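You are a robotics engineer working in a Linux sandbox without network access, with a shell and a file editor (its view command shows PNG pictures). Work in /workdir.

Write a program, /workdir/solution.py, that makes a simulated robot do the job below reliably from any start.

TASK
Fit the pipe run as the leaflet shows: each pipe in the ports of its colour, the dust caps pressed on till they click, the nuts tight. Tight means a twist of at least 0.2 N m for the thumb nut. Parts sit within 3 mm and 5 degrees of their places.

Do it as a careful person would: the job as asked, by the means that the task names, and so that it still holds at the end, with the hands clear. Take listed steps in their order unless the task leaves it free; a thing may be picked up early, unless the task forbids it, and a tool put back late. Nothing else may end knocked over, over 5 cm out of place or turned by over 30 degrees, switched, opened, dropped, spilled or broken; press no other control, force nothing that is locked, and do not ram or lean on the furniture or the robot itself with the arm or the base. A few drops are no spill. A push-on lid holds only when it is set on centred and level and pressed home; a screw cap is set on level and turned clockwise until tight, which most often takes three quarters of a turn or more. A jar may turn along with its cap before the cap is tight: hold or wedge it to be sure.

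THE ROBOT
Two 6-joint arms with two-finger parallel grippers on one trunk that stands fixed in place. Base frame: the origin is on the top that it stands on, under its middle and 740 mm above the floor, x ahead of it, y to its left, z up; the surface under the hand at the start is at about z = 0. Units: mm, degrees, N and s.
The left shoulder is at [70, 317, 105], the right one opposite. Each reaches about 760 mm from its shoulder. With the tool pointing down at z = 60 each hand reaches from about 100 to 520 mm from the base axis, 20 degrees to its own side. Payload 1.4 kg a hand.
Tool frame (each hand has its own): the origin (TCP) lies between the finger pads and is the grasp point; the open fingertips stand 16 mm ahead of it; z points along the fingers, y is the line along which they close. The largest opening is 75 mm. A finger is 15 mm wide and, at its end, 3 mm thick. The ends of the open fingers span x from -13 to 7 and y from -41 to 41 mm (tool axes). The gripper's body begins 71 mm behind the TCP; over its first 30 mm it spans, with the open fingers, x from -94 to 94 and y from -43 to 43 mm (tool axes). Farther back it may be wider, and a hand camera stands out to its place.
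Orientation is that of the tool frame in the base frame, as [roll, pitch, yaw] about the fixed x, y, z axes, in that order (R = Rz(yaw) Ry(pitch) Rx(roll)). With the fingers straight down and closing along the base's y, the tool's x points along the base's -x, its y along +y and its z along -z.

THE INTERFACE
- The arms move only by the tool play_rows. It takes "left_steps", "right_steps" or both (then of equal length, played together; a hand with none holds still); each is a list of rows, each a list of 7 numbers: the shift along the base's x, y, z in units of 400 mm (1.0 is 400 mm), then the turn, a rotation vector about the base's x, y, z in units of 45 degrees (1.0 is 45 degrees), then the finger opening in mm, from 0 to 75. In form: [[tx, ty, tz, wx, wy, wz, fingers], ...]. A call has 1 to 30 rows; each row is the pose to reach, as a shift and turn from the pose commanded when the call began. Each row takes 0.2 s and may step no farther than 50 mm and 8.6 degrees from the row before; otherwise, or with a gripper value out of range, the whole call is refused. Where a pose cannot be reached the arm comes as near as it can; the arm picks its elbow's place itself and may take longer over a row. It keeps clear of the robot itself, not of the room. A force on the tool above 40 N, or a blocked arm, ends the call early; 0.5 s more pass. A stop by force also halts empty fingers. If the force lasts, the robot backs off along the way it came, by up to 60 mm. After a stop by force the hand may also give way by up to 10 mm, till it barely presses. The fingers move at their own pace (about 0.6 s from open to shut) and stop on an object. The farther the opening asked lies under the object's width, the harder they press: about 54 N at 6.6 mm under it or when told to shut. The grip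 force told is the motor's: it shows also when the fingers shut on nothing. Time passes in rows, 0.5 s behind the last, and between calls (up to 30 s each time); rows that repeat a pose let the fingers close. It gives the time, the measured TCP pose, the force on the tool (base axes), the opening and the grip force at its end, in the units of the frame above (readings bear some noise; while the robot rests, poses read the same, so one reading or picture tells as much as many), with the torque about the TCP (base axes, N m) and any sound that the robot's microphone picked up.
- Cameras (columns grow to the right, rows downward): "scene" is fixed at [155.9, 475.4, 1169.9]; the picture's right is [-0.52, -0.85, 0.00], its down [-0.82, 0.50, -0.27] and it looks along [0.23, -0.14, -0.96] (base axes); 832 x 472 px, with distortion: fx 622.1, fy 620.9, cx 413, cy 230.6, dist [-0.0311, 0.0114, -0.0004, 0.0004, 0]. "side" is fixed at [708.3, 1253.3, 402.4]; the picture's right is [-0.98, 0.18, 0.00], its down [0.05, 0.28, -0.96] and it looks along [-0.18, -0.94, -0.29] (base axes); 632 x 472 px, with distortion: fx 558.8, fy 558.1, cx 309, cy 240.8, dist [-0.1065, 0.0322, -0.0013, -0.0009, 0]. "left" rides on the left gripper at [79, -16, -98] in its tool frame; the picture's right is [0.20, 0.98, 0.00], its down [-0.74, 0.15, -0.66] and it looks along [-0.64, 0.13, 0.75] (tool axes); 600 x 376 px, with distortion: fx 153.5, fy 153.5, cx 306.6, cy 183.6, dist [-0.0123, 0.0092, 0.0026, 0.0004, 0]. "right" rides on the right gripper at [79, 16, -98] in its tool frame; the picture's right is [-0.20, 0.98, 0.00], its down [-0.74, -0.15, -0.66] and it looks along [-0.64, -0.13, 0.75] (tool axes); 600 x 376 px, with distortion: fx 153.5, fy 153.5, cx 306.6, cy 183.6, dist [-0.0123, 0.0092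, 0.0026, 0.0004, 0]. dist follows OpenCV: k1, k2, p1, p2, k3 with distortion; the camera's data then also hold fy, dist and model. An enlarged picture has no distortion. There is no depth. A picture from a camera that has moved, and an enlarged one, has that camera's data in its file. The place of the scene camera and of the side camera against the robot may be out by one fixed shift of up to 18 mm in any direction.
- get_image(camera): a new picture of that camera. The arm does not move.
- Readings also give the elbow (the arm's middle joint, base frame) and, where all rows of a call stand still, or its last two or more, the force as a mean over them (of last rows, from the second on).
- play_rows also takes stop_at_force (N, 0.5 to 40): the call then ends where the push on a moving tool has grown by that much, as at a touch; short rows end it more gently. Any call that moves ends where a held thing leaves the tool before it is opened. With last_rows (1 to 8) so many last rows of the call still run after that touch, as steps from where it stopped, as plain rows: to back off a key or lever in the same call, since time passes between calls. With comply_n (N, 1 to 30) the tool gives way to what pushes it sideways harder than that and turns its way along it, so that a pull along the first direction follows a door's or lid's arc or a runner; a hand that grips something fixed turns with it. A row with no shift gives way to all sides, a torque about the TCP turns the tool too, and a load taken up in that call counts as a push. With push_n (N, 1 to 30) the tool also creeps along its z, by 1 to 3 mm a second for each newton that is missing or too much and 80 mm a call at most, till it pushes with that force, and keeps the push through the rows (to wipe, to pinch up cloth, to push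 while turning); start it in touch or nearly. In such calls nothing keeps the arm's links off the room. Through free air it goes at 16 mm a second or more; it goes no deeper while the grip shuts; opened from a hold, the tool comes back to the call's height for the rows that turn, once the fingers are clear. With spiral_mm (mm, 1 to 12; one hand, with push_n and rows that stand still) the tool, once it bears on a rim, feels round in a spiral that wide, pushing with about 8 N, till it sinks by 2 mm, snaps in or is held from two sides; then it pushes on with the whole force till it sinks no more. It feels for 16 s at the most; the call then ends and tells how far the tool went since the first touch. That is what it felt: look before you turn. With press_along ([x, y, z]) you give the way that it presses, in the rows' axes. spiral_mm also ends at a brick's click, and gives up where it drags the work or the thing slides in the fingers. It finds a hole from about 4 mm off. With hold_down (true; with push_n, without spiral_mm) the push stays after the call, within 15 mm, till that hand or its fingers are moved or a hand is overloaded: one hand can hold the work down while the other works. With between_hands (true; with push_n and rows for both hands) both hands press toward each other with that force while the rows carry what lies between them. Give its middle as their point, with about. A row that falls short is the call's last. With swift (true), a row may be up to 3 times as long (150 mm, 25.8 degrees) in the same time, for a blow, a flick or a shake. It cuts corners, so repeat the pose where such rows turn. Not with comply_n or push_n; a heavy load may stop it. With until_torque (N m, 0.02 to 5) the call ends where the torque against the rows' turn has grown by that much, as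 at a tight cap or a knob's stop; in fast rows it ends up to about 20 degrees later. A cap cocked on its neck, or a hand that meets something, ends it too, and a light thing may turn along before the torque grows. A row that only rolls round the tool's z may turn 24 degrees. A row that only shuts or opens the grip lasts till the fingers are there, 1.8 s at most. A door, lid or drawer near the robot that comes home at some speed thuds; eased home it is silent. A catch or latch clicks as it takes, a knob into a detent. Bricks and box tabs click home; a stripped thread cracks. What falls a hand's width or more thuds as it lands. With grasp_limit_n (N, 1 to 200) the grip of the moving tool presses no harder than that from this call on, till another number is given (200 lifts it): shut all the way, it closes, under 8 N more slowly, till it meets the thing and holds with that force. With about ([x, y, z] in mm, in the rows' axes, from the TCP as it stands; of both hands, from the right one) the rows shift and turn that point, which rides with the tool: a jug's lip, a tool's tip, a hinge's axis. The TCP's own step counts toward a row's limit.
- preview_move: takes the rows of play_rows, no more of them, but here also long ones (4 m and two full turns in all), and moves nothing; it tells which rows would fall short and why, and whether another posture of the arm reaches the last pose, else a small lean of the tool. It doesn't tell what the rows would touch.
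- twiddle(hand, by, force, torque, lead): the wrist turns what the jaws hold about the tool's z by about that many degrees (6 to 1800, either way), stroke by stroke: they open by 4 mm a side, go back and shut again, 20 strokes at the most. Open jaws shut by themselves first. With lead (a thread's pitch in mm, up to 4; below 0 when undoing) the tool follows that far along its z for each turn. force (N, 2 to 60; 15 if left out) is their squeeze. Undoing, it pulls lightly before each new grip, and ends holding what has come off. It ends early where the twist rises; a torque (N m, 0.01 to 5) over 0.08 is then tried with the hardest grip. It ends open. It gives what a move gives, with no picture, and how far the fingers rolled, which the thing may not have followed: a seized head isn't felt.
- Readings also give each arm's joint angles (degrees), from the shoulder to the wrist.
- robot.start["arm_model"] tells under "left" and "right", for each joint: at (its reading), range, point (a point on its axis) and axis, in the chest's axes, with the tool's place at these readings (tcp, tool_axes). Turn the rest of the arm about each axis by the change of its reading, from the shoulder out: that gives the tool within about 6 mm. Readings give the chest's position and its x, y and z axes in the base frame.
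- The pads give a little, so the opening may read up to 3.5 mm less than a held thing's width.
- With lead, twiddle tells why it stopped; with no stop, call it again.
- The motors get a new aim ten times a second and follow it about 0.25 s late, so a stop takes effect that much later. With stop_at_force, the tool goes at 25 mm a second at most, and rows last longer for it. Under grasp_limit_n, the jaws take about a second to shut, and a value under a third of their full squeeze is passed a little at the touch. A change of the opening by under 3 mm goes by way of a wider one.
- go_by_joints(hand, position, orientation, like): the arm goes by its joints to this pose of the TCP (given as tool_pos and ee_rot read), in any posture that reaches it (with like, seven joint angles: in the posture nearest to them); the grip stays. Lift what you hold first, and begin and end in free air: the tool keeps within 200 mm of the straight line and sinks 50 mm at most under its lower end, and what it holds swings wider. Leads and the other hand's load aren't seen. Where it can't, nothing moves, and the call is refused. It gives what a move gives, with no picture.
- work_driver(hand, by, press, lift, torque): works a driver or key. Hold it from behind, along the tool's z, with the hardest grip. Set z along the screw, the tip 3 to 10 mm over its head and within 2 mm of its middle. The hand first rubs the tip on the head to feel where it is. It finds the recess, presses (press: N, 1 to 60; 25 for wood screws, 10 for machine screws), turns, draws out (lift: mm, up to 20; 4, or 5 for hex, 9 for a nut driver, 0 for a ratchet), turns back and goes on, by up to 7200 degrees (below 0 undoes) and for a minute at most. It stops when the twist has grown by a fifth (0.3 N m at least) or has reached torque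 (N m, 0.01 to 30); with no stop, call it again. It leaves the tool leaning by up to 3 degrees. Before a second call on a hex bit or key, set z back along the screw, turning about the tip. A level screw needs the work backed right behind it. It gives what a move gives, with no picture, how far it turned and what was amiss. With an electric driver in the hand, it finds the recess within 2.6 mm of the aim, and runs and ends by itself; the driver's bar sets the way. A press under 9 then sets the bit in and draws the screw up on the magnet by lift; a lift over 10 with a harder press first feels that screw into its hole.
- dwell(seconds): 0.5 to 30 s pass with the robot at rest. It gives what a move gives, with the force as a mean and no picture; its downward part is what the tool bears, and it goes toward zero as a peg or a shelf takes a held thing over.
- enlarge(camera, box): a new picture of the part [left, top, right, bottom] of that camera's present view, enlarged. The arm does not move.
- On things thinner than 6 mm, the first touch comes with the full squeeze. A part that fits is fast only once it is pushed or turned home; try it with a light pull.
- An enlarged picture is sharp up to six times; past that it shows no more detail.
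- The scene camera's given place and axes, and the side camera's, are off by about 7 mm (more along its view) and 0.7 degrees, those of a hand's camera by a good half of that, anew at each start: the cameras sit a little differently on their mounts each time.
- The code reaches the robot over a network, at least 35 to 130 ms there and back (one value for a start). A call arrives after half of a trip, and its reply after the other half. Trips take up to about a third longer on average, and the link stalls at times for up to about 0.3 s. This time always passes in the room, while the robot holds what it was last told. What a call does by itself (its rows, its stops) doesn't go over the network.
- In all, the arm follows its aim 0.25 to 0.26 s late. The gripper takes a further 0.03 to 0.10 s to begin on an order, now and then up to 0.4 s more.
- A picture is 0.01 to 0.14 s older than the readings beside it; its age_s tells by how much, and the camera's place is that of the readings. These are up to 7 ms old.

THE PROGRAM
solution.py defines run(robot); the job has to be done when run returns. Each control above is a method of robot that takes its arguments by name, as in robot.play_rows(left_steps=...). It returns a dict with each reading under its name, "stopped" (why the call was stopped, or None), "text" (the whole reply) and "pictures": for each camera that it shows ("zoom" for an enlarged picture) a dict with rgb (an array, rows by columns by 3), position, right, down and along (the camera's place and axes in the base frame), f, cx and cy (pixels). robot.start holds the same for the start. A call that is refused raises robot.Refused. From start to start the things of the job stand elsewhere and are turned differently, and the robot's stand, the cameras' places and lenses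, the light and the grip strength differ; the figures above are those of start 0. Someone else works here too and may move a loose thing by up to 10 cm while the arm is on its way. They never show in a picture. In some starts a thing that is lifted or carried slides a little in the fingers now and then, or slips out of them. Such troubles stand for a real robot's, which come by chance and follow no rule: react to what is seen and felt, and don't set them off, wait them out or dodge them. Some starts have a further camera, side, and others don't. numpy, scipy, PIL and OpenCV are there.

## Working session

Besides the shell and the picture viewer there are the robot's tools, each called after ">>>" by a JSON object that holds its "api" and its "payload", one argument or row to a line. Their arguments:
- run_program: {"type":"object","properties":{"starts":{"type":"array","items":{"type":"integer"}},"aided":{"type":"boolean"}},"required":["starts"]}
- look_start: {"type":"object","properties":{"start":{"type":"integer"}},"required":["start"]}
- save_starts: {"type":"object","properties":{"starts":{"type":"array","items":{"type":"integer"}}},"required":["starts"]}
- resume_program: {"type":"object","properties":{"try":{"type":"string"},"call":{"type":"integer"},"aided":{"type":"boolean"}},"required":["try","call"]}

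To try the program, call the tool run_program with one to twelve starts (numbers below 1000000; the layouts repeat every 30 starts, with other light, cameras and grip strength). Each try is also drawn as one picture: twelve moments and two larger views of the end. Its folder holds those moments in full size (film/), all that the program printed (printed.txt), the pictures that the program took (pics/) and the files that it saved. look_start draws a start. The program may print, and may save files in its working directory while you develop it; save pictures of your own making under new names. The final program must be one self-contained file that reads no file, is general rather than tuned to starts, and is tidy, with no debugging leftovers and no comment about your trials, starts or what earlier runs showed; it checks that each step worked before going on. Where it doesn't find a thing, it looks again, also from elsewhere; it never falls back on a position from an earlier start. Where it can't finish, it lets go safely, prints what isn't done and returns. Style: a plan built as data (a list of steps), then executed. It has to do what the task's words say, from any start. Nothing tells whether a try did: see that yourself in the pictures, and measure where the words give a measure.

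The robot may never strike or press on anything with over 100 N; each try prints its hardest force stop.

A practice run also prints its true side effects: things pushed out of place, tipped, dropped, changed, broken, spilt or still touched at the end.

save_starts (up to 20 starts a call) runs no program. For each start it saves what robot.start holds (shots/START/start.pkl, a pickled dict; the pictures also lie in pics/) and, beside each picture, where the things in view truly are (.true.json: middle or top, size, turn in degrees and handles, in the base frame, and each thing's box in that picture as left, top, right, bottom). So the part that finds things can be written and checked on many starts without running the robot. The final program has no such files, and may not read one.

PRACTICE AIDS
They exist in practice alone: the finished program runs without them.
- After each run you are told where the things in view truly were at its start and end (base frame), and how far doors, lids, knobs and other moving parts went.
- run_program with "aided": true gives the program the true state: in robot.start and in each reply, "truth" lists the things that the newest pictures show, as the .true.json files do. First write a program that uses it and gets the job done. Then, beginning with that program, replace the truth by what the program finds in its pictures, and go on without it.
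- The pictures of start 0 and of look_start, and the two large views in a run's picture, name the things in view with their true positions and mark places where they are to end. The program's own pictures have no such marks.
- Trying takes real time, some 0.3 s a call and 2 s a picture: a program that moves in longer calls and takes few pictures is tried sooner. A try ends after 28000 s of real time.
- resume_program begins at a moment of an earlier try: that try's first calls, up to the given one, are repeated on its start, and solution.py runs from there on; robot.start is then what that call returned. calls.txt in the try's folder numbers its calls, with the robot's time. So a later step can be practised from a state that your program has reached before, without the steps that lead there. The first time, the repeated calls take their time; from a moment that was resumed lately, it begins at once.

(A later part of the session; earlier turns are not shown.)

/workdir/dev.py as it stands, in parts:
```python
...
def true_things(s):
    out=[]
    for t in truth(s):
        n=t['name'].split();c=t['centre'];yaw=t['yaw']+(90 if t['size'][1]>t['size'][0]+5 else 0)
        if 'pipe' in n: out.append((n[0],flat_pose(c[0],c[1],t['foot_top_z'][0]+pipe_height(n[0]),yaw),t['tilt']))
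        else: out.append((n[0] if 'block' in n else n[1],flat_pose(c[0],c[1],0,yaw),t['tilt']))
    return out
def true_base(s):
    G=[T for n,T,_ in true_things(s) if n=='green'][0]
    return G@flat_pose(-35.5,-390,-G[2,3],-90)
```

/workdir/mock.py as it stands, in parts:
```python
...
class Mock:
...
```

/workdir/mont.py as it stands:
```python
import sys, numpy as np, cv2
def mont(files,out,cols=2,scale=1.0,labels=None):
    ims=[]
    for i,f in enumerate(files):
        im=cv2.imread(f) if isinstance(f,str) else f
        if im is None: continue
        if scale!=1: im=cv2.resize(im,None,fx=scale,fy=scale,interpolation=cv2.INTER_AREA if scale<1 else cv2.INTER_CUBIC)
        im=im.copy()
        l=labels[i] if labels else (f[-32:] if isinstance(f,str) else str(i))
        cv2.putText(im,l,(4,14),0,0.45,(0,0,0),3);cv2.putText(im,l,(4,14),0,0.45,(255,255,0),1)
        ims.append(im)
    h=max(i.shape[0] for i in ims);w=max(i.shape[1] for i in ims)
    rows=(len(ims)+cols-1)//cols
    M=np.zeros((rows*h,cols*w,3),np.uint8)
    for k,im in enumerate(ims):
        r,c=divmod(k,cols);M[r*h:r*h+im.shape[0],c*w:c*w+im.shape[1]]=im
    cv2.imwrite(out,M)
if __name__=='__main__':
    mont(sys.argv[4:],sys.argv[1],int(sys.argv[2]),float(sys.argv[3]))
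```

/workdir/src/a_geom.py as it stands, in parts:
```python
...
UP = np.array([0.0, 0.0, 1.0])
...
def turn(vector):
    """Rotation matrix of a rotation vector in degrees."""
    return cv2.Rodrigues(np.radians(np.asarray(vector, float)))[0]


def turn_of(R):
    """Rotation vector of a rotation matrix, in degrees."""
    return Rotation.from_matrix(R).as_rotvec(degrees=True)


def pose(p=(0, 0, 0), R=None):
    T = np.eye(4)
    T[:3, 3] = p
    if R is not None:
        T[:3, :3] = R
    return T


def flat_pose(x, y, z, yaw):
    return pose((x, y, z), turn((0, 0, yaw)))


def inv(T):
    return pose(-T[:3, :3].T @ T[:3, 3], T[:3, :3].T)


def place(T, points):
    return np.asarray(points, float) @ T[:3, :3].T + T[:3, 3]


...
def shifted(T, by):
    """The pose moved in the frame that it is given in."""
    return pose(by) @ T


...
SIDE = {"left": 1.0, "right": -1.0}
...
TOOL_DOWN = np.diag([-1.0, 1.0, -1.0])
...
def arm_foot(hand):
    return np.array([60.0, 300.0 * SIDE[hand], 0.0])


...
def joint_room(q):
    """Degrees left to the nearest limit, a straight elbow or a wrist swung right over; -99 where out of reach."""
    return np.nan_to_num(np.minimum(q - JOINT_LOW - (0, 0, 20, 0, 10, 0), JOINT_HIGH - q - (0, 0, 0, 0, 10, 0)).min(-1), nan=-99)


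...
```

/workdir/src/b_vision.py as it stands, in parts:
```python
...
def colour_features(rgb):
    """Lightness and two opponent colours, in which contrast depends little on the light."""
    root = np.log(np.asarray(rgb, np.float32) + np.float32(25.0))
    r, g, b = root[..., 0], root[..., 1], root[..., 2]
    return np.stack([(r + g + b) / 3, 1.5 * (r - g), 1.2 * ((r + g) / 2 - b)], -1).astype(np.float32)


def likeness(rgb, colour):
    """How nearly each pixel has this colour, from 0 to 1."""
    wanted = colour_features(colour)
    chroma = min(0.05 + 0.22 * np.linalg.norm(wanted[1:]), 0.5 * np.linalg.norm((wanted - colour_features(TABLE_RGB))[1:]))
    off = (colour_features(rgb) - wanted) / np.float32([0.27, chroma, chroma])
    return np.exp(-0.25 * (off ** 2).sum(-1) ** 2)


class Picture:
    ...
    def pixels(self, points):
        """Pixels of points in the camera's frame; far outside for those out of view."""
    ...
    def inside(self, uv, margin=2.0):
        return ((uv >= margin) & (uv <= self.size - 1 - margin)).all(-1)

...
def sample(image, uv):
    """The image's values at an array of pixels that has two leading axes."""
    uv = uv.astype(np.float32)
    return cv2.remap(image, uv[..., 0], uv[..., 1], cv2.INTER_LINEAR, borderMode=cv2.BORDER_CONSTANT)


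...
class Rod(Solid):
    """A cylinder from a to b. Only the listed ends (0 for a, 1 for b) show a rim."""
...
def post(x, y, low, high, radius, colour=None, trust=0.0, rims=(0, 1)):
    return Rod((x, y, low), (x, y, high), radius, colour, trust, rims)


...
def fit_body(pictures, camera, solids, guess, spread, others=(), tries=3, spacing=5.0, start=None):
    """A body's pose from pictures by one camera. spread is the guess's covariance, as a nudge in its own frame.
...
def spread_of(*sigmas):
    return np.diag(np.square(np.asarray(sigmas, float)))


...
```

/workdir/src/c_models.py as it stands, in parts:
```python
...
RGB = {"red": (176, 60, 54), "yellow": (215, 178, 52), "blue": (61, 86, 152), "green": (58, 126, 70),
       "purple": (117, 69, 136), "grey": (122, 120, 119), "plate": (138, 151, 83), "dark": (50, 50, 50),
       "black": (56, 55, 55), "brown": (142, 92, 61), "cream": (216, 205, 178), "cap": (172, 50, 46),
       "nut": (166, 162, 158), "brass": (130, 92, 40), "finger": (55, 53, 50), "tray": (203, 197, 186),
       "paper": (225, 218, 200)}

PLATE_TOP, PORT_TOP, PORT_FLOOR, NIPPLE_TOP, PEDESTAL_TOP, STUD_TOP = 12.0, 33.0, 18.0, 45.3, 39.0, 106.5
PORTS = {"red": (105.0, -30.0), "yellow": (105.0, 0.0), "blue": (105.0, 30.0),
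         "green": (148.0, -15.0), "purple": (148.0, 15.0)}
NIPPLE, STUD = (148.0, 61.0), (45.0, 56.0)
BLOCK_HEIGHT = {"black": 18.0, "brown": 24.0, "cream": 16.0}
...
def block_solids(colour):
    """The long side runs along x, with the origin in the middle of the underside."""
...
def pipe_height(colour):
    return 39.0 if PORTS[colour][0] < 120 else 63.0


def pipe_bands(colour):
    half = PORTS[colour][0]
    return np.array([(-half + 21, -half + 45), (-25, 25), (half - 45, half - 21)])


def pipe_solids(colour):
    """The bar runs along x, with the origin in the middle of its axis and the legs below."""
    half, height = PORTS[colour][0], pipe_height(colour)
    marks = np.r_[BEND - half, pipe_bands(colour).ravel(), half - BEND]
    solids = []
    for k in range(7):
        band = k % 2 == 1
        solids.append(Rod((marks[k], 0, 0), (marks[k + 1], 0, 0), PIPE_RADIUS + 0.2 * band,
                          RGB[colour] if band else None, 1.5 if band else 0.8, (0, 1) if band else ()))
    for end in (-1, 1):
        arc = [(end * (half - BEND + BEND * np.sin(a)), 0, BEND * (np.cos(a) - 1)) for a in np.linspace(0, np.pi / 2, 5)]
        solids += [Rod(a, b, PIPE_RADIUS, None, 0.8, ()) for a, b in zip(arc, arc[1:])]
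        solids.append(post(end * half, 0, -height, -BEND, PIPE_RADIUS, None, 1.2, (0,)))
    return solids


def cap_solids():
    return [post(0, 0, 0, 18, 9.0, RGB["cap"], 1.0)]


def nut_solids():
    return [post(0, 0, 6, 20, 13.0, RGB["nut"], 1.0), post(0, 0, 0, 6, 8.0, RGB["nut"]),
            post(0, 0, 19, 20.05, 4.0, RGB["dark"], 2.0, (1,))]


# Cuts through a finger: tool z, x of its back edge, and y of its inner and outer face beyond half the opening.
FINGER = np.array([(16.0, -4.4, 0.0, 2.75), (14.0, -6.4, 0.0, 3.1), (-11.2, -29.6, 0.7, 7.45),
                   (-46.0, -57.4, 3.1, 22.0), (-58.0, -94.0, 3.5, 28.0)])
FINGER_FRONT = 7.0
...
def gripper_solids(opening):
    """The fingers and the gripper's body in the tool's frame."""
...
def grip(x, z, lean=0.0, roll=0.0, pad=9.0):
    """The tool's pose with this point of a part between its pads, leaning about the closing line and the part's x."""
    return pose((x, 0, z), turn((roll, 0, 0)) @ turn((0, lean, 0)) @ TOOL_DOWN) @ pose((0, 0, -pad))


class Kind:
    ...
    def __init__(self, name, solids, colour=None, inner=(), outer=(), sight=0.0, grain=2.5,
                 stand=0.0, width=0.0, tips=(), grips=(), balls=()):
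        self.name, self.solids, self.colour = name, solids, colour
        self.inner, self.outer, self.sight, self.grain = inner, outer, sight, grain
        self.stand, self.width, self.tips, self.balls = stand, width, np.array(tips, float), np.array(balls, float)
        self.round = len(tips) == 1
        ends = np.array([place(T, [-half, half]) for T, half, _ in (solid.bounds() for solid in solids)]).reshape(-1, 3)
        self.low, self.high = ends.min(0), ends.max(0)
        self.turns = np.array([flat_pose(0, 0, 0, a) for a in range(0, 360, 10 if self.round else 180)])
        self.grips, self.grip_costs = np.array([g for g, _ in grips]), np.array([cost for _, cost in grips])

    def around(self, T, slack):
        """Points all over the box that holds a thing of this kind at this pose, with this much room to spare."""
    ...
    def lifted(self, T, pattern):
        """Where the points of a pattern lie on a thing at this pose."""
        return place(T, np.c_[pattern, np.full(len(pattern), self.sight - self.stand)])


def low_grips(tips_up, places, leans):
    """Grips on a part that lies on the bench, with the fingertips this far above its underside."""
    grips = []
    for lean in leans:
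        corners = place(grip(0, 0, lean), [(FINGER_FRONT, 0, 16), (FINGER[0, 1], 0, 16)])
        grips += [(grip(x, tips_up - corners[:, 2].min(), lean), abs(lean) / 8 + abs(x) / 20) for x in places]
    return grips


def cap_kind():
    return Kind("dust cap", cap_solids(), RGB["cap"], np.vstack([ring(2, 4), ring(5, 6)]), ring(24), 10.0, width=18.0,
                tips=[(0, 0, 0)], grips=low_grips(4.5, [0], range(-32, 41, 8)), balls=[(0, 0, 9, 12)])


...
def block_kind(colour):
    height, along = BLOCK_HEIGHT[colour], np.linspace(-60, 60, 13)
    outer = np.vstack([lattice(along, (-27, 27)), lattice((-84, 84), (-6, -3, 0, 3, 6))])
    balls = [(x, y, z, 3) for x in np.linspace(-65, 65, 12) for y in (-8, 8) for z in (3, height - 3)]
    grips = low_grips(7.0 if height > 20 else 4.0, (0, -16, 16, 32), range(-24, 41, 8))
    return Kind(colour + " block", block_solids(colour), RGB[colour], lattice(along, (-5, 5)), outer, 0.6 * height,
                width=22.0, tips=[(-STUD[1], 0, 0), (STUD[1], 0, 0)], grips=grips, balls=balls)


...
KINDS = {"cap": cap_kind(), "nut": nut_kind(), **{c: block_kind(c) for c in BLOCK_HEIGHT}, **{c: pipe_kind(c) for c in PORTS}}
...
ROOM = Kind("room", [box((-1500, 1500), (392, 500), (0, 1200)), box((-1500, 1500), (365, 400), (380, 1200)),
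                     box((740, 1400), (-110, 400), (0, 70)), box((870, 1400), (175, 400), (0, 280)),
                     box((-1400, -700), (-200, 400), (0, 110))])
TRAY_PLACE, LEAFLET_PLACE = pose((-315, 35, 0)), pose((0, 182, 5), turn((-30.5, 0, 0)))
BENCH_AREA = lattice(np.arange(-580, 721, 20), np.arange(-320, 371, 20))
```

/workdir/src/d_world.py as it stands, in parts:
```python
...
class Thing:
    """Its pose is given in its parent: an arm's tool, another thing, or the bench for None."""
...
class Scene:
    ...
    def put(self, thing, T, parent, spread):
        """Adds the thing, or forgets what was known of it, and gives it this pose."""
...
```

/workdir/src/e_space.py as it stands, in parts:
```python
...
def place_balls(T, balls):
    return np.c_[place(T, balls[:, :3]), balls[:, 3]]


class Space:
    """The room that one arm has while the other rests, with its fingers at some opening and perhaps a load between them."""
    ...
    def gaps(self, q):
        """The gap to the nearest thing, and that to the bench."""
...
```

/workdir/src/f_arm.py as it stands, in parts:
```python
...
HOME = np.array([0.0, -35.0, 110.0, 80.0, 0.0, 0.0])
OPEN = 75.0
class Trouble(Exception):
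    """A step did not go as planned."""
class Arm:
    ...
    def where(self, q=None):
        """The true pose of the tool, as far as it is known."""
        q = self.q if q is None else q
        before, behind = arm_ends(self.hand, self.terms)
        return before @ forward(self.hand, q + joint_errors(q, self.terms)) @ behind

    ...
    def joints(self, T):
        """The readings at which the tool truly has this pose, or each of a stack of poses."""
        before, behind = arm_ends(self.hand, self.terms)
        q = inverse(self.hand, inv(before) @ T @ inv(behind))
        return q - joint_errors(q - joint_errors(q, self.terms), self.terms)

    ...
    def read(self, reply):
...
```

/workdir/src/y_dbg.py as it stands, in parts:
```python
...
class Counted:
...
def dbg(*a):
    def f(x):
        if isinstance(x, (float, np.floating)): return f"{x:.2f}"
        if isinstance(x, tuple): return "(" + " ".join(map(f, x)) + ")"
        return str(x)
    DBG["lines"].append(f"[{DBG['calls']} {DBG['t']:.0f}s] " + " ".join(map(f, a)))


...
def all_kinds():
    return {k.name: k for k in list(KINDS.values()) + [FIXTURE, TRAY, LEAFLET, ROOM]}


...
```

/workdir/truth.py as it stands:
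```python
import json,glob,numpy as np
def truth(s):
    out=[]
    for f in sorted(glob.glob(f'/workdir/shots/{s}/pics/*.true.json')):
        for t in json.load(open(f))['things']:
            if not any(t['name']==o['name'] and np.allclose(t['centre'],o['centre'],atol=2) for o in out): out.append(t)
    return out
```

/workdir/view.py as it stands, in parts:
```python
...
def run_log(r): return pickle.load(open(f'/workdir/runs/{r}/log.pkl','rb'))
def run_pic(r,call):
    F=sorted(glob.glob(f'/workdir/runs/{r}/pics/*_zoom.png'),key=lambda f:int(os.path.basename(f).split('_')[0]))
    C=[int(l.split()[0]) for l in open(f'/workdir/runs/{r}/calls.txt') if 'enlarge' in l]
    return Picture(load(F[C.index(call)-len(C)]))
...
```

View /workdir/v/b.png

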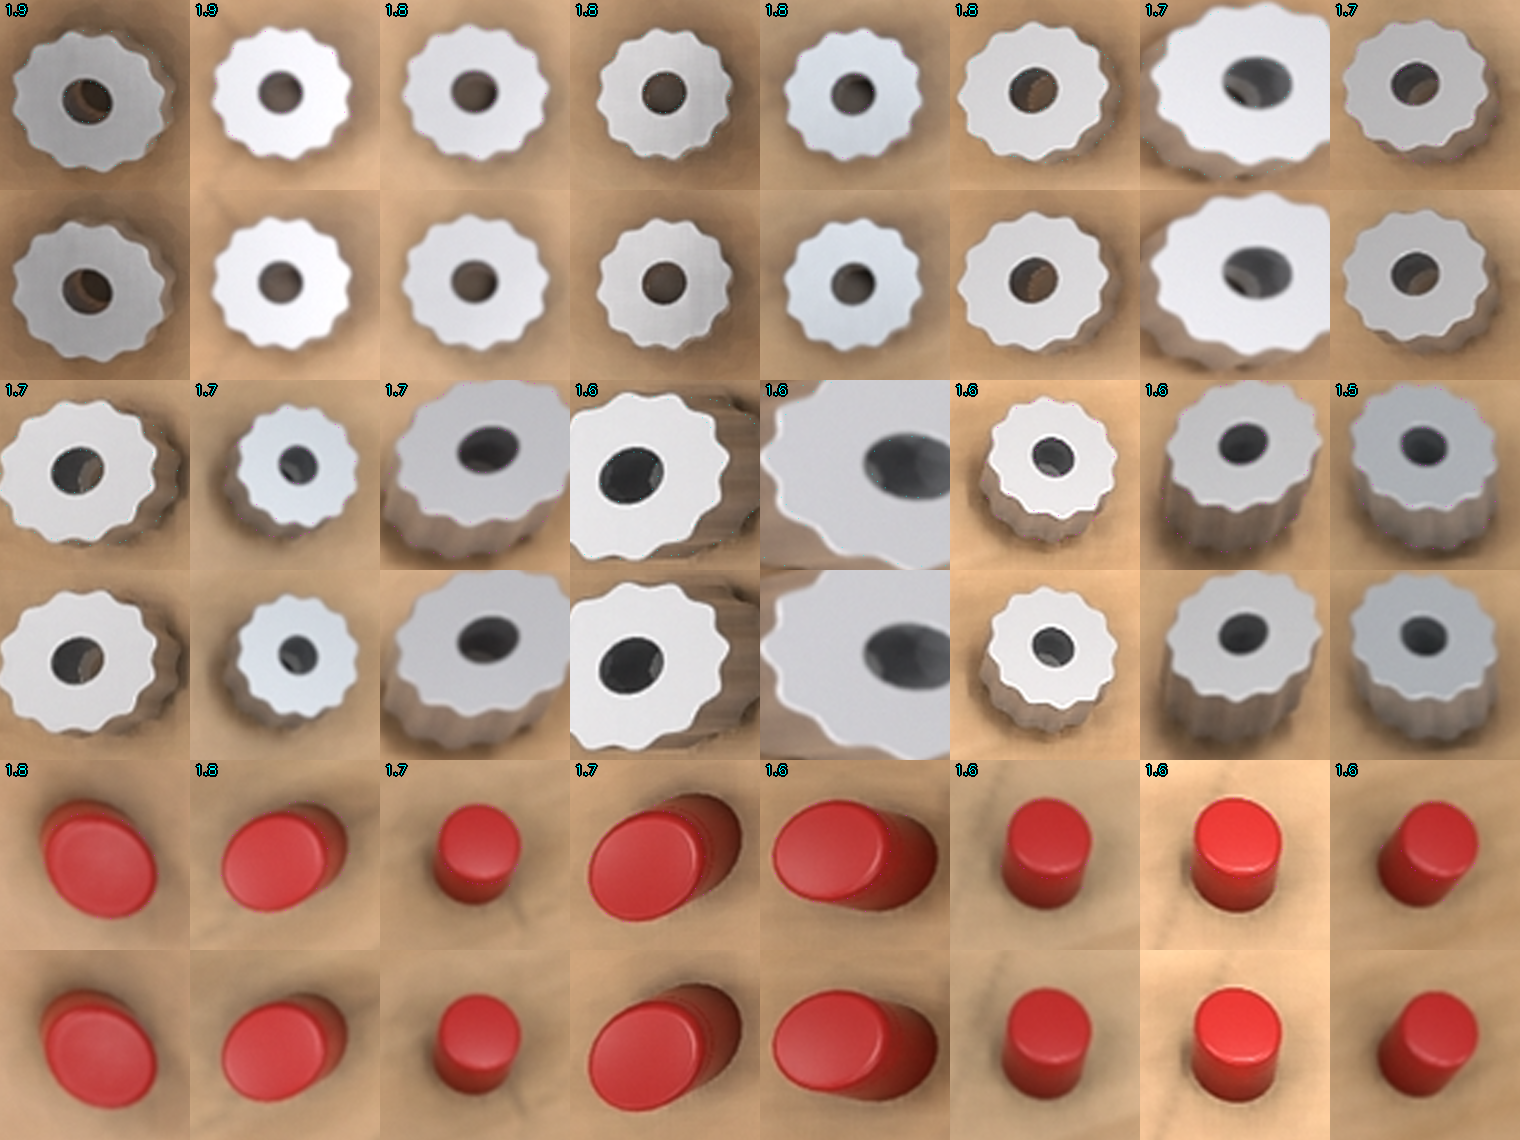

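View /workdir/v/a.png

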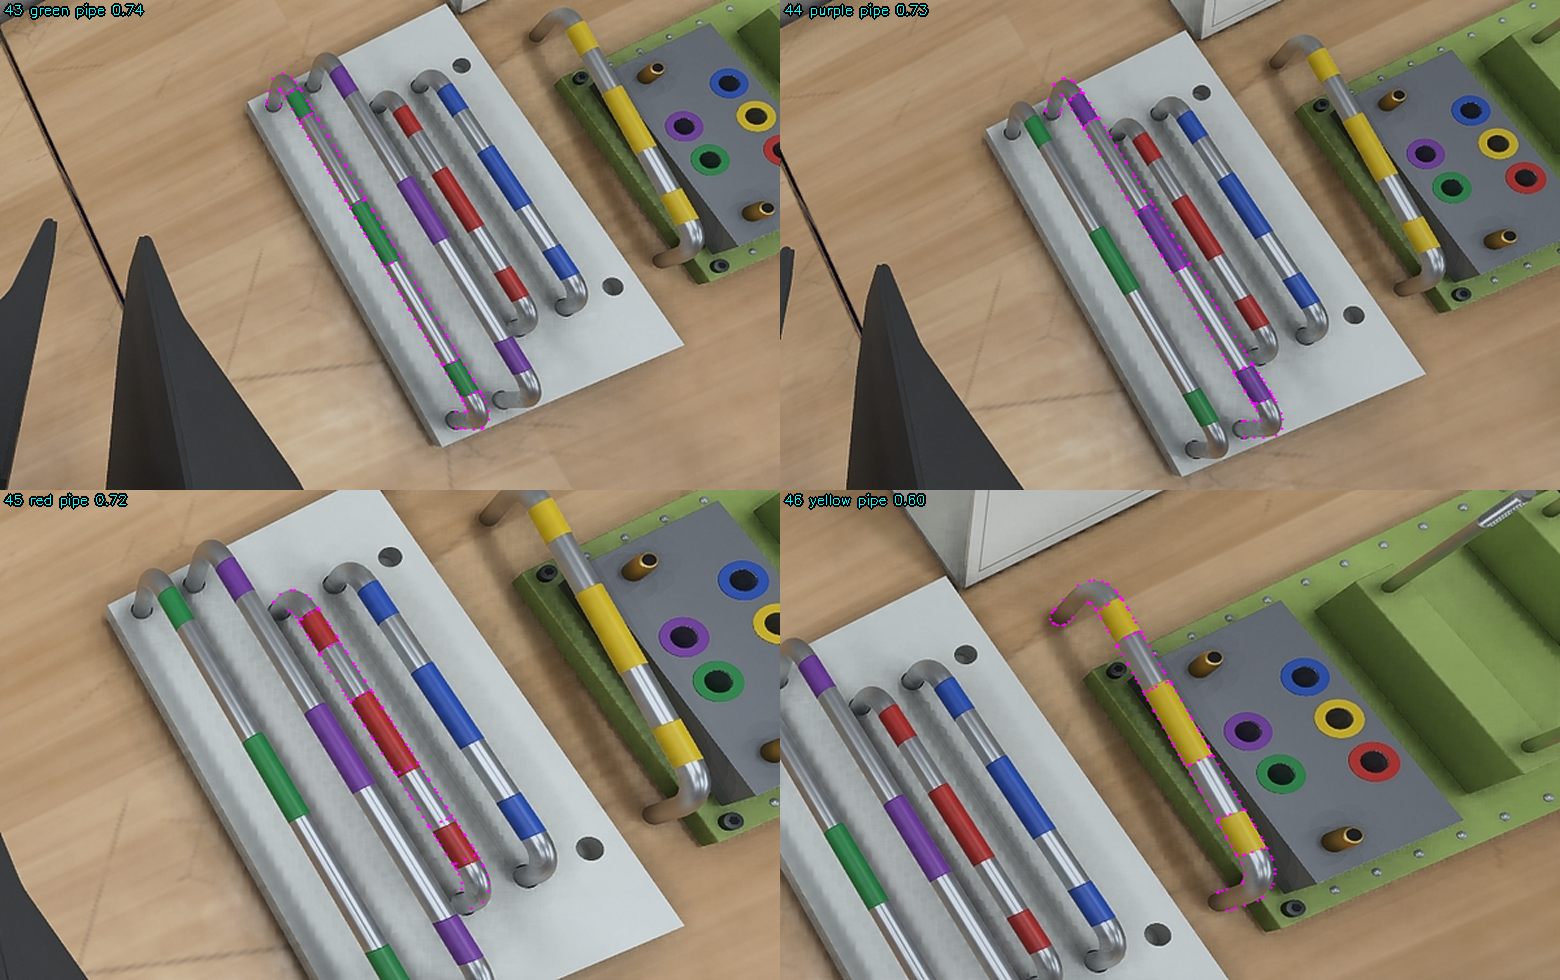

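```bash
cd /workdir && cat > t17.py <<'E'
from view import *
R=('009_start0','009_start2','009_start13','009_start18')
def data(word):
    out=[]
    for r in R:
        for n in run_log(r)['notes']:
            if word in n['kind'] and n['support']>.3 and (n['seen'] or 'nut' in word) and not (r.endswith('18') and 'blue' in n['kind']):
                K=all_kinds();n['p']=run_pic(r,n['pics'][0]);n['o']=[(K[a].solids,T) for a,T in n['others'] if a!='room']+[(gripper_solids(n['width']),n['tool'])];out.append(n)
    return out
def score(D,make,spread):
    return np.mean([fit_body([n['p']],n['camera'],make(n),n['pose'],spread,n['o'],start=n['pose']).support for n in D])
def scan(D,make,P,steps,spread,rounds=2):
    for _ in range(rounds):
        for k in P:
            vals=P[k]+np.arange(-2,3)*steps[k];s=[score(D,lambda n:make(n,{**P,k:v}),spread) for v in vals];P[k]=float(vals[np.argmax(s)]);print(k,vals,np.round(s,3),flush=True)
def pipe(n,P):
    colour=n['kind'].split()[0];half,height=PORTS[colour][0],pipe_height(colour);B=P['bend']
    marks=np.r_[B-half,-half+P['a'],-half+P['b'],-P['c'],P['c'],half-P['b'],half-P['a'],half-B];S=[]
    for k in range(7):
        band=k%2==1
        if marks[k+1]-marks[k]>1: S.append(Rod((marks[k],0,0),(marks[k+1],0,0),P['rb'] if band else P['r'],RGB[colour] if band else None,1.5 if band else .8,(0,1) if band else ()))
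    for end in (-1,1):
        arc=[(end*(half-B+B*np.sin(a)),0,B*(np.cos(a)-1)) for a in np.linspace(0,np.pi/2,5)]
        S+=[Rod(a,b,P['r'],None,.8,()) for a,b in zip(arc,arc[1:])]+[post(end*(half+P['dh']),0,-height,-B,P['r'],None,1.2,(0,))]
    return S
if __name__=='__main__':
  if sys.argv[1]=='pipe':
    D=data('pipe');print(len(D))
    scan(D,pipe,dict(c=25,a=21,b=45,rb=6.2,r=6,bend=18,dh=0),dict(c=1,a=1,b=1,rb=.25,r=.25,bend=2,dh=1),spread_of(3,3,4,2,2,1))
  else:
    D=data('nut')[:14]
    scan(D,lambda n,P:[post(0,0,0,20,P['r'],None,lambda p:1.*(p[:,2]>19)+.3),post(0,0,19,20.05,P['h'],RGB['dark'],2.,(1,))],dict(r=13,h=4),dict(r=.3,h=.15),spread_of(3,3,.1,.1,.1,.1),1)
    D=data('cap')
    scan(D,lambda n,P:[post(0,0,0,P['h'],P['r'],RGB['cap'],1.)],dict(r=9,h=18),dict(r=.2,h=.4),spread_of(3,3,.1,.1,.1,.1),1)
    D=data('block')
    scan(D,lambda n,P:[block_solids(n['kind'].split()[0])[0]]+[post(x,0,BLOCK_HEIGHT[n['kind'].split()[0]]-1,BLOCK_HEIGHT[n['kind'].split()[0]]+.05,P['r'],.45*np.array(RGB[n['kind'].split()[0]]),1.5,(1,)) for x in (-P['x'],P['x'])],dict(r=4.6,x=56),dict(r=.2,x=.3),spread_of(3,3,3,.5,.5,1),1)
E
(timeout 500 python3 t17.py pipe > /tmp/p.txt &) ; timeout 500 python3 t17.py x; sleep 30; cat /tmp/p.txt
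```

```text
r [12.4 12.7 13.  13.3 13.6] [0.38 0.47 0.56 0.58 0.56]
h [3.7  3.85 4.   4.15 4.3 ] [0.47 0.53 0.58 0.64 0.65]
r [8.6 8.8 9.  9.2 9.4] [0.7  0.71 0.63 0.5  0.42]
h [17.2 17.6 18.  18.4 18.8] [0.73 0.72 0.71 0.72 0.71]
r [4.2 4.4 4.6 4.8 5. ] [0.7  0.76 0.8  0.77 0.7 ]
x [55.4 55.7 56.  56.3 56.6] [0.71 0.77 0.8  0.79 0.74]
19
c [23 24 25 26 27] [0.6  0.6  0.61 0.62 0.61]
a [19 20 21 22 23] [0.61 0.63 0.62 0.6  0.59]
b [43 44 45 46 47] [0.65 0.66 0.63 0.62 0.62]
rb [5.7  5.95 6.2  6.45 6.7 ] [0.78 0.75 0.66 0.54 0.47]
r [5.5  5.75 6.   6.25 6.5 ] [0.74 0.77 0.78 0.76 0.73]
bend [14 16 18 20 22] [0.76 0.77 0.78 0.78 0.77]
dh [-2 -1  0  1  2] [0.77 0.77 0.78 0.78 0.77]
c [24. 25. 26. 27. 28.] [0.75 0.77 0.78 0.74 0.73]
a [18. 19. 20. 21. 22.] [0.73 0.74 0.78 0.77 0.74]
b [42. 43. 44. 45. 46.] [0.76 0.77 0.78 0.75 0.74]
rb [5.2  5.45 5.7  5.95 6.2 ] [0.59 0.7  0.78 0.75 0.66]
r [5.5  5.75 6.   6.25 6.5 ] [0.74 0.77 0.78 0.76 0.73]
bend [14. 16. 18. 20. 22.] [0.76 0.77 0.78 0.78 0.77]
dh [-2. -1.  0.  1.  2.] [0.77 0.77 0.78 0.78 0.77]
```

```bash
cd /workdir && cat > t18.py <<'E'
from view import *
from collections import defaultdict
D=defaultdict(list);K=all_kinds()
for r in sys.argv[1:]:
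    for n in run_log(r)['notes']:
        k=K.get(n['kind'])
        if k is None or k.colour is None or n['support']<.32 or not (n['seen'] or 'nut' in k.name): continue
        p=run_pic(r,n['pics'][0]);uv=p.pixels(place(inv(n['camera']),k.lifted(n['pose'],k.inner)));ok=p.inside(uv)
        rgb=sample(p.rgb,uv[None])[0][ok]*n['gain'];D[k.name].append(np.median(rgb,0))
for k,v in D.items():
    v=np.array(v);f=colour_features(v)-colour_features(K[k].colour);print(k,len(v),np.median(v,0).round(),K[k].colour,'min',f.min(0),'max',f.max(0),'like',np.sort(likeness(v,K[k].colour))[:3])
E
python3 t18.py 009_start{0,2,13,18}
```

```text
base plate 12 [135. 147.  84.] (138, 151, 83) min [-0.11 -0.06 -0.13] max [0.12 0.03 0.01] like [0.86 0.87 0.92]
green pipe 4 [ 63. 137.  80.] (58, 126, 70) min [ 0.01 -0.1  -0.04] max [ 0.11  0.07 -0.04] like [0.98 0.99 0.99]
purple pipe 4 [129.  78. 155.] (117, 69, 136) min [ 0.05 -0.07 -0.07] max [0.14 0.05 0.02] like [0.96 0.99 0.99]
red pipe 4 [203.  75.  70.] (176, 60, 54) min [ 0.01 -0.18 -0.09] max [0.24 0.19 0.08] like [0.74 0.92 0.97]
yellow pipe 4 [218. 181.  55.] (215, 178, 52) min [-0.1  -0.05 -0.06] max [0.07 0.01 0.19] like [0.95 1.   1.  ]
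blue pipe 4 [ 63.  87. 159.] (61, 86, 152) min [-0.01 -0.14 -0.14] max [0.13 0.07 0.04] like [0.87 0.97 1.  ]
black block 8 [64. 61. 61.] (56, 55, 55) min [-0.03 -0.01 -0.01] max [0.11 0.04 0.06] like [0.42 0.47 0.97]
brown block 8 [136.  91.  60.] (142, 92, 61) min [-0.24 -0.04 -0.03] max [0.07 0.05 0.08] like [0.7  0.74 0.94]
cream block 8 [218. 209. 184.] (216, 205, 178) min [-0.06 -0.05 -0.04] max [0.1  0.01 0.04] like [0.94 0.97 0.99]
thumb nut 23 [176. 172. 169.] (166, 162, 158) min [-0.05 -0.03 -0.03] max [0.3  0.04 0.07] like [0.55 0.58 0.64]
dust cap 16 [197.  58.  53.] (172, 50, 46) min [-0.14 -0.3  -0.14] max [0.21 0.26 0.15] like [0.75 0.84 0.87]
```

```bash
cd /workdir && cat > ed.py <<'E'
def sub(f,a,b,all=False):
    f='/workdir/src/'+f if '/' not in f else f
    s=open(f).read(); assert a in s,(f,a); open(f,'w').write(s.replace(a,b) if all else s.replace(a,b,1))
def cut(f,a,b,new):
    "replace from the start of a up to (not including) b"
    f='/workdir/src/'+f if '/' not in f else f
    s=open(f).read(); i=s.index(a); j=s.index(b,i+1) if b else len(s); open(f,'w').write(s[:i]+new+s[j:])
E
python3 - <<'E'
from ed import *
f='c_models.py'
cut(f,'RGB = {','PLATE_TOP,','''RGB = {"red": (190, 68, 62), "yellow": (216, 180, 54), "blue": (62, 87, 156), "green": (60, 132, 76),
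       "purple": (123, 74, 146), "grey": (122, 120, 119), "plate": (136, 149, 84), "dark": (50, 50, 50),
       "black": (62, 59, 58), "brown": (134, 88, 58), "cream": (218, 208, 182), "cap": (190, 56, 52),
       "nut": (190, 185, 180), "brass": (130, 92, 40), "finger": (55, 53, 50), "tray": (203, 197, 186),
       "paper": (225, 218, 200)}

''')
sub('b_vision.py','min(0.05 + 0.22 * np','min(0.075 + 0.2 * np')
sub(f,'[(-half + 21, -half + 45), (-25, 25), (half - 45, half - 21)]','[(-half + 20, -half + 44), (-26, 26), (half - 44, half - 20)]')
sub(f,'PIPE_RADIUS + 0.2 * band,\n                          RGB','PIPE_RADIUS - 0.1,\n                          RGB')
sub(f,'post(0, 0, 0, 18, 9.0, RGB["cap"], 1.0)','post(0, 0, 0, 18, 8.9, RGB["cap"], 1.0)')
cut(f,'def nut_solids','# Cuts through','''def nut_solids():
    return [post(0, 0, 19.5, 20, 13.1, RGB["nut"], 0.6, (1,)), post(0, 0, 0, 19.5, 13.0, None, 0.3, (0,)),
            post(0, 0, 19, 20.05, 4.25, RGB["dark"], 2.0, (1,))]


''')
cut(f,'def low_grips','def cap_kind','''def low_grips(tips_up, places, leans, roll=0.0):
    """Grips, each with a cost, on a part that lies on the bench, with the fingertips this far above its underside."""
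    grips = []
    for lean in leans:
        corners = place(grip(0, 0, lean), [(FINGER_FRONT, 0, 16), (FINGER[0, 1], 0, 16)])
        grips += [(pose((0, 0, tips_up)) @ pose(R=turn((roll, 0, 0))) @ grip(x, -corners[:, 2].min(), lean),
                   abs(lean) / 8 + abs(x) / 20 + abs(roll) / 3) for x in places]
    return grips


''')
sub(f,'''    grips = low_grips(7.0 if height > 20 else 4.0, (0, -16, 16, 32), range(-24, 41, 8))
''','''    grips = low_grips(10.0 if height > 20 else 4.5, (0, -16, 16, -32, 32), range(-24, 41, 8))
    for roll in (-24, -16, -8, 8, 16, 24):
        grips += low_grips(max(height - 14, 3 + abs(roll) / 3.5), (0, -32, 32), range(-16, 41, 8), roll)
''')
sub(f,'''        self.grips, self.grip_costs = np.array([g for g, _ in grips]), np.array([cost for _, cost in grips])
''','''        self.grips, self.grip_costs = np.array([g for g, _ in grips]), np.array([cost for _, cost in grips])
        self.square = np.array([stand > 0 or abs(g[2, 1]) < 0.01 for g in self.grips])
''')
E
cat > src/h_plan.py <<'E'


# ---------------------------------------------------------------- choosing how to take a thing and where to put it

SIDE_ROOM, LET_GO = 7.0, 4.5
LOOK_FROM, LIFT = 50.0, 28.0


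def backed(T, by):
    """The tool's pose, or each of a stack of them, drawn back along its fingers."""
    return T @ pose((0, 0, -by))


def raised(T, by):
    return shifted(T, by * UP)


class Holds:
    """Every way in which one arm could hold a thing at one pose: a cost for each turn of the thing and each grip.

    rise is how far the thing must go straight up from there. Whether there is room is checked only on demand."""

    def __init__(self, space, kind, T, rise, usable=True, rolls=()):
        self.space, self.poses = space, T @ kind.turns
        self.tools = self.poses[:, None] @ kind.grips
        stages = [self.tools, backed(self.tools, 0.5 * LOOK_FROM), backed(self.tools, LOOK_FROM), raised(self.tools, rise / 2),
                  raised(self.tools, rise)] + [self.tools @ flat_pose(0, 0, 0, roll) for roll in rolls]
        self.joints = space.arm.joints(np.array(stages))
        room = joint_room(self.joints).min(0)
        steady = np.abs(self.joints - self.joints[0]).max((0, -1)) < 90
        reach = np.linalg.norm(self.tools[..., :2, 3] - arm_foot(space.arm.hand)[:2], axis=-1)
        cost = np.maximum(0, 12 - room) / 4 + (reach / 400) ** 2 + np.abs(self.joints[0, ..., 5]) / 200
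        self.cost = np.where((room > 1.5) & steady & usable, cost, np.inf)
        self.checked = np.zeros(self.cost.shape, bool)

    def check(self, grip):
        """Adds the cost of a tight fit to the best turn for this grip, and tells whether that had been done before."""
        at = self.cost[:, grip].argmin(), grip
        if self.checked[at]:
            return True
        self.checked[at], least = True, np.inf
        for q in self.joints[(slice(None),) + at]:
            gap, above_bench = self.space.gaps(q)
            least = min(least, gap, 3 * above_bench)
            if least < 0.5:
                break
        self.cost[at] += np.inf if least < 0.5 else 0.7 * max(0.0, 7 - least)
        return False


class Carry:
    """One arm takes a thing from where it lies and brings it to a pose."""

    def __init__(self, kind, start, end, limit=np.inf):
        self.arm, self.cost = start.space.arm, np.inf
        for _ in range(600):
            total = kind.grip_costs + start.cost.min(0) + end.cost.min(0)
            best = total.argmin()
            if total[best] >= limit:
                return
            if start.check(best) and end.check(best):
                self.cost, self.grip = total[best], kind.grips[best]
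                self.turn, self.goal = kind.turns[start.cost[:, best].argmin()], end.poses[end.cost[:, best].argmin()]
                return


class Planner:
    """Finds the best way to bring one thing to its seat: straight there, or by way of a free spot on the bench."""

    def __init__(self, scene, fixture, thing, seat):
        self.scene, self.fixture, self.thing, self.kind = scene, fixture, thing, thing.kind
        self.open = [Space(scene, arm, thing.kind.width + 2 * SIDE_ROOM, thing) for arm in scene.arms]
        self.narrow = [Space(scene, arm, thing.kind.width + 2 * LET_GO, thing) for arm in scene.arms]
        self.starts = [Holds(space, self.kind, thing.where(), LIFT) for space in self.open]
        usable = self.kind.square & (self.kind.grips[:, 2, 2] < -np.cos(np.radians(seat.lean)))
        self.ends = [Holds(space, self.kind, fixture.where() @ seat.pose, seat.rise + 16, usable, seat.rolls) for space in self.narrow]

    def cheapest(self, starts, ends, limit=np.inf):
        return min((Carry(self.kind, start, end, limit) for start, end in zip(starts, ends)), key=lambda carry: carry.cost)

    def free_spots(self, count):
        """Some upright poses on the bench with room all round."""
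        chance, found = np.random.default_rng(count), []
        points = place(self.fixture.where(), np.c_[BENCH_AREA, np.zeros(len(BENCH_AREA))])
        reach = np.min([np.linalg.norm(points - arm_foot(arm.hand), axis=1) for arm in self.scene.arms], 0)
        points = points[(reach > 170) & (reach < 470) & (BENCH_AREA[:, 1] > -270)]
        for x, y, _ in points[chance.integers(len(points), size=8 * count)]:
            T = flat_pose(x, y, self.kind.stand, chance.uniform(0, 180))
            if len(found) < count and self.open[0].obstacles.gap(place_balls(T, self.kind.balls)) > 18:
                found.append(T)
        return found

    def best(self):
        """The carry to do now, and whether it ends at the seat."""
        direct = self.cheapest(self.starts, self.ends)
        first, limit = None, direct.cost - 7
        for count in (60, 240):
            if limit < 4 or (count > 60 and np.isfinite(limit)):
                break
            for T in self.free_spots(count):
                between = [Holds(space, self.kind, T, LIFT) for space in self.open]
                onward = self.cheapest(between, self.ends, limit - 1)
                there = self.cheapest(self.starts, between, limit - onward.cost) if onward.cost < limit else onward
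                if there.cost + onward.cost < limit:
                    first, limit = there, there.cost + onward.cost
        dbg("plan", self.kind.name, "direct", direct.arm.hand, direct.cost, "relay", first and (first.arm.hand, limit, first.cost))  #dbg
        if first is None and not np.isfinite(direct.cost):
            raise Trouble(f"no way found to bring the {self.kind.name} to its place")
        return (direct, True) if first is None else (first, False)


class Seat:
    """Where a part ends up on the base plate, and from how far above that it is guided.

    lean is how far the tool may lean there, and rolls are turns about its fingers that it must have room for."""

    def __init__(self, x, y, z, yaw, rise, lean=90.0, rolls=()):
        self.pose, self.rise, self.lean, self.rolls = flat_pose(x, y, z, yaw), rise, lean, rolls


CAP_SEAT = PORT_TOP
BLOCK_SEAT = {"black": PEDESTAL_TOP, "brown": PEDESTAL_TOP + 18, "cream": PEDESTAL_TOP + 42}
NUT_SEAT = BLOCK_SEAT["cream"] + BLOCK_HEIGHT["cream"]
CORNERS = [(-1, 1), (1, 1), (-1, -1), (1, -1)]


def cap_seats():
    return [("cap", Seat(sx * NIPPLE[0], sy * NIPPLE[1], CAP_SEAT, 0, NIPPLE_TOP - CAP_SEAT)) for sx, sy in CORNERS]


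def block_seats(colour):
    return [(colour, Seat(x, 0, BLOCK_SEAT[colour], 90, STUD_TOP - BLOCK_SEAT[colour])) for x in (-STUD[0], STUD[0])]


def pipe_seats(*colours):
    return [(c, Seat(0, PORTS[c][1], PORT_FLOOR + pipe_height(c), 0, PORT_TOP - PORT_FLOOR)) for c in colours]


def nut_seats():
    return [("nut", Seat(sx * STUD[0], sy * STUD[1], NUT_SEAT, 0, STUD_TOP - NUT_SEAT, 1.0, (-40, 40))) for sx, sy in CORNERS]
E
cat > t19.py <<'E'
# offline: plan all steps on true layouts
from dev import *
from mock import Mock
def true_job(s,cls=None):
    job=(cls or Lookout)(Counted(Mock(s)));sc=job.scene
    sc.put(job.fixture,true_base(s),None,spread_of(1,1,1,.1,.1,.1))
    sc.put(Thing(ROOM,np.eye(4)),np.eye(4),job.fixture,np.zeros((6,6)));sc.put(job.tray,TRAY_PLACE,job.fixture,np.zeros((6,6)));sc.put(job.leaflet,shifted(LEAFLET_PLACE,(0,-8,0)),job.fixture,np.zeros((6,6)))
    for a in job.arms:
        a.q=a.rest=np.r_[a.q[0],HOME[1:]]
    for a in job.arms:
        sp=Space(sc,a,OPEN);a.q=a.rest=max([np.r_[o*SIDE[a.hand],HOME[1:]] for o in (90,60,120,30,0)],key=sp.gap)
    for n,T,tilt in true_things(s):
        t=Thing(KINDS[n],T);job.parts.append(t);sc.put(t,T,None,spread_of(1,1,1,.1,.1,.1))
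    return job
if __name__=='__main__':
  for s in map(int,sys.argv[1:]):
    job=true_job(s);out=[];t0=time.time()
    for k,seat in cap_seats()[:1]+block_seats('black')+pipe_seats('blue','yellow','red')+block_seats('brown')+pipe_seats('purple','green')+block_seats('cream')+nut_seats():
        th=[p for p in job.parts if p.kind is KINDS[k] and p.parent is None][0];txt=k[:3]+':'
        try:
            for i in range(3):
                c,final=Planner(job.scene,job.fixture,th,seat).best()
                d=turn_of(c.grip[:3,:3]@TOOL_DOWN);txt+=f"{c.arm.hand[0]}{c.cost:.0f}"+(f"({d[0]:.0f},{d[1]:.0f})" if np.abs(d).max()>12 else '')+('' if final else '>')
                th.pose=c.goal
                if final: break
        except Trouble as e: txt+='FAIL'
        th.pose,th.parent=seat.pose,job.fixture;out.append(txt)
    print(s,f'{time.time()-t0:.0f}s',' '.join(out),flush=True)
E
(timeout 550 python3 t19.py 0 1 2 3 4 5 6 7 8 9 > /tmp/p.txt 2>&1 &) ; timeout 550 python3 t19.py 10 11 12 13 14 15 16 17 18 19; sleep 20; cat /tmp/p.txt
```

```text
10 15s cap:r5 bla:r3 bla:FAIL blu:r4 yel:l9(0,-20) red:r4>r2 bro:r3 bro:r4 pur:l6(10,-20) gre:l5(0,-20) cre:r4 cre:r5 nut:FAIL nut:r6 nut:r7 nut:r5(0,-24)>r5
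11 17s cap:l4 bla:l3 bla:l5(0,-16) blu:l4 yel:l7 red:FAIL bro:l3 bro:l4 pur:l8(20,0) gre:l10(30,0) cre:l5 cre:l6(0,-16) nut:FAIL nut:l7 nut:l8(0,-32)>l5 nut:l9
12 11s cap:l5 bla:r2>l4 bla:l7(0,-16) blu:l3 yel:l3 red:l6(30,0) bro:r1>l4 bro:l6(0,-24) pur:l3 gre:l3 cre:l5 cre:r2>l5 nut:FAIL nut:FAIL nut:r4>l5 nut:l6
13 13s cap:l8 bla:l4 bla:l5(0,-16) blu:l3 yel:l2 red:l11 bro:l5 bro:r4(0,-16)>l3 pur:l3 gre:l3 cre:r1>l4 cre:r12(0,24) nut:FAIL nut:FAIL nut:r1>l5 nut:r3>l5
14 12s cap:r6(0,-16) bla:r2>r3 bla:r4 blu:l5(-40,0)>r3 yel:l5 red:l7 bro:r4 bro:r4 pur:l4(0,-20) gre:l3 cre:r5(0,-16) cre:r6(0,-16) nut:FAIL nut:FAIL nut:r5 nut:r6
15 8s cap:l8(0,-16) bla:l3 bla:r1>l4 blu:l5 yel:l8 red:l5 bro:l3 bro:l6(0,-24) pur:l4 gre:l4 cre:l5 cre:r2>l5 nut:l6 nut:r1>l6 nut:r1>l5 nut:l6
16 14s cap:r1>l3 bla:l5 bla:r6(0,-24) blu:l3 yel:l7 red:l3 bro:r11(0,24) bro:r6(0,-24) pur:l2 gre:l2 cre:r2>l5 cre:r7(0,-24) nut:FAIL nut:FAIL nut:l9 nut:FAIL
17 16s cap:l3 bla:r1>l3 bla:l23(24,24)>l4 blu:l3 yel:l2 red:l3 bro:r8>l3 bro:r6(0,-24) pur:l2 gre:l2 cre:r1>l5 cre:r6(0,-24) nut:FAIL nut:FAIL nut:r1>l6 nut:FAIL
18 8s cap:r4 bla:r6 bla:r5 blu:r6 yel:r4 red:l2>r2 bro:r3 bro:r13(-16,24)>r3 pur:l6(10,-20) gre:l5(0,-20) cre:r5 cre:r5 nut:FAIL nut:r6 nut:r5 nut:r4(0,-16)>r5
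19 8s cap:r2>l3 bla:l9 bla:r7(0,-24) blu:l3 yel:l2 red:l3 bro:l4 bro:r6(0,-24) pur:l2 gre:l2 cre:l11(0,-24) cre:r7(0,-24) nut:FAIL nut:FAIL nut:r4>l5 nut:FAIL
0 28s cap:l4>l9(0,-32) bla:l13 bla:l6(0,-16) blu:FAIL yel:l8(40,-10)>l4 red:l9(-30,0) bro:l7(0,-24) bro:l5(0,-16) pur:l11(70,0)>l3 gre:l13(69,-17)>l3 cre:l9 cre:l7(0,-16) nut:FAIL nut:FAIL nut:FAIL nut:FAIL
1 13s cap:l11(0,-32) bla:l3 bla:l4 blu:l3 yel:l2 red:l5 bro:r1>l3 bro:FAIL pur:l4 gre:l4 cre:l4 cre:l5 nut:l2>l5 nut:r2>l6 nut:r2>l5 nut:r7(0,-32)>l5
2 10s cap:r7(0,-16) bla:r4 bla:r4 blu:r4 yel:r11 red:r6 bro:r3 bro:r12(16,8)>r3 pur:l6(10,-20) gre:l5(0,-20) cre:r5 cre:r5 nut:FAIL nut:r6(0,-32)>r5 nut:r6 nut:r7
3 7s cap:r4 bla:r3 bla:r3 blu:r4 yel:r7 red:l1>r2 bro:r3 bro:r4 pur:l6(10,-20) gre:l5(0,-20) cre:r4 cre:r8(0,-24) nut:FAIL nut:r10 nut:r9 nut:r6
4 10s cap:r10(0,-24) bla:r6 bla:r4 blu:l4 yel:l12(0,-20) red:l4 bro:r6(0,-24) bro:r4 pur:l2 gre:l2 cre:r7(0,-24) cre:r6(0,-16) nut:FAIL nut:FAIL nut:FAIL nut:r7
5 9s cap:r8(0,-24) bla:l6(0,-16) bla:r4 blu:l4 yel:l4 red:l9(-10,-20) bro:r6(0,-16) bro:r4 pur:l2 gre:l2 cre:r7(0,-24) cre:r5(0,-16) nut:FAIL nut:FAIL nut:FAIL nut:r8
6 14s cap:r3>l3 bla:l4 bla:r8(0,-24) blu:l7 yel:l4 red:l3 bro:r2>l3 bro:r8(0,-24) pur:l2 gre:l2 cre:l7(0,-24) cre:r8(0,-24) nut:FAIL nut:FAIL nut:r7(0,-32)>l5 nut:r1>l6
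7 10s cap:l8(0,-24) bla:l3 bla:l5 blu:l3 yel:l3 red:l6(30,0) bro:r2>l3 bro:l5(0,-16) pur:l4 gre:l4 cre:l5 cre:l6(0,-24) nut:FAIL nut:l6 nut:r1>l5 nut:r1>l5
8 11s cap:l8(0,-24) bla:l6(0,-24) bla:r6(0,-24) blu:l3 yel:l2 red:l3 bro:r10(0,24) bro:r6(0,-24) pur:l2 gre:l2 cre:r2>l5 cre:r6(0,-24) nut:FAIL nut:FAIL nut:r1>l6 nut:FAIL
9 16s cap:r1>l3 bla:r2>l4 bla:r8(0,-24) blu:l8>l2 yel:l2 red:l3 bro:r1>l4 bro:r9(0,-24) pur:l2 gre:l2 cre:l5 cre:r7(0,-24) nut:FAIL nut:FAIL nut:r3>l5 nut:r5(0,-24)>l6
```

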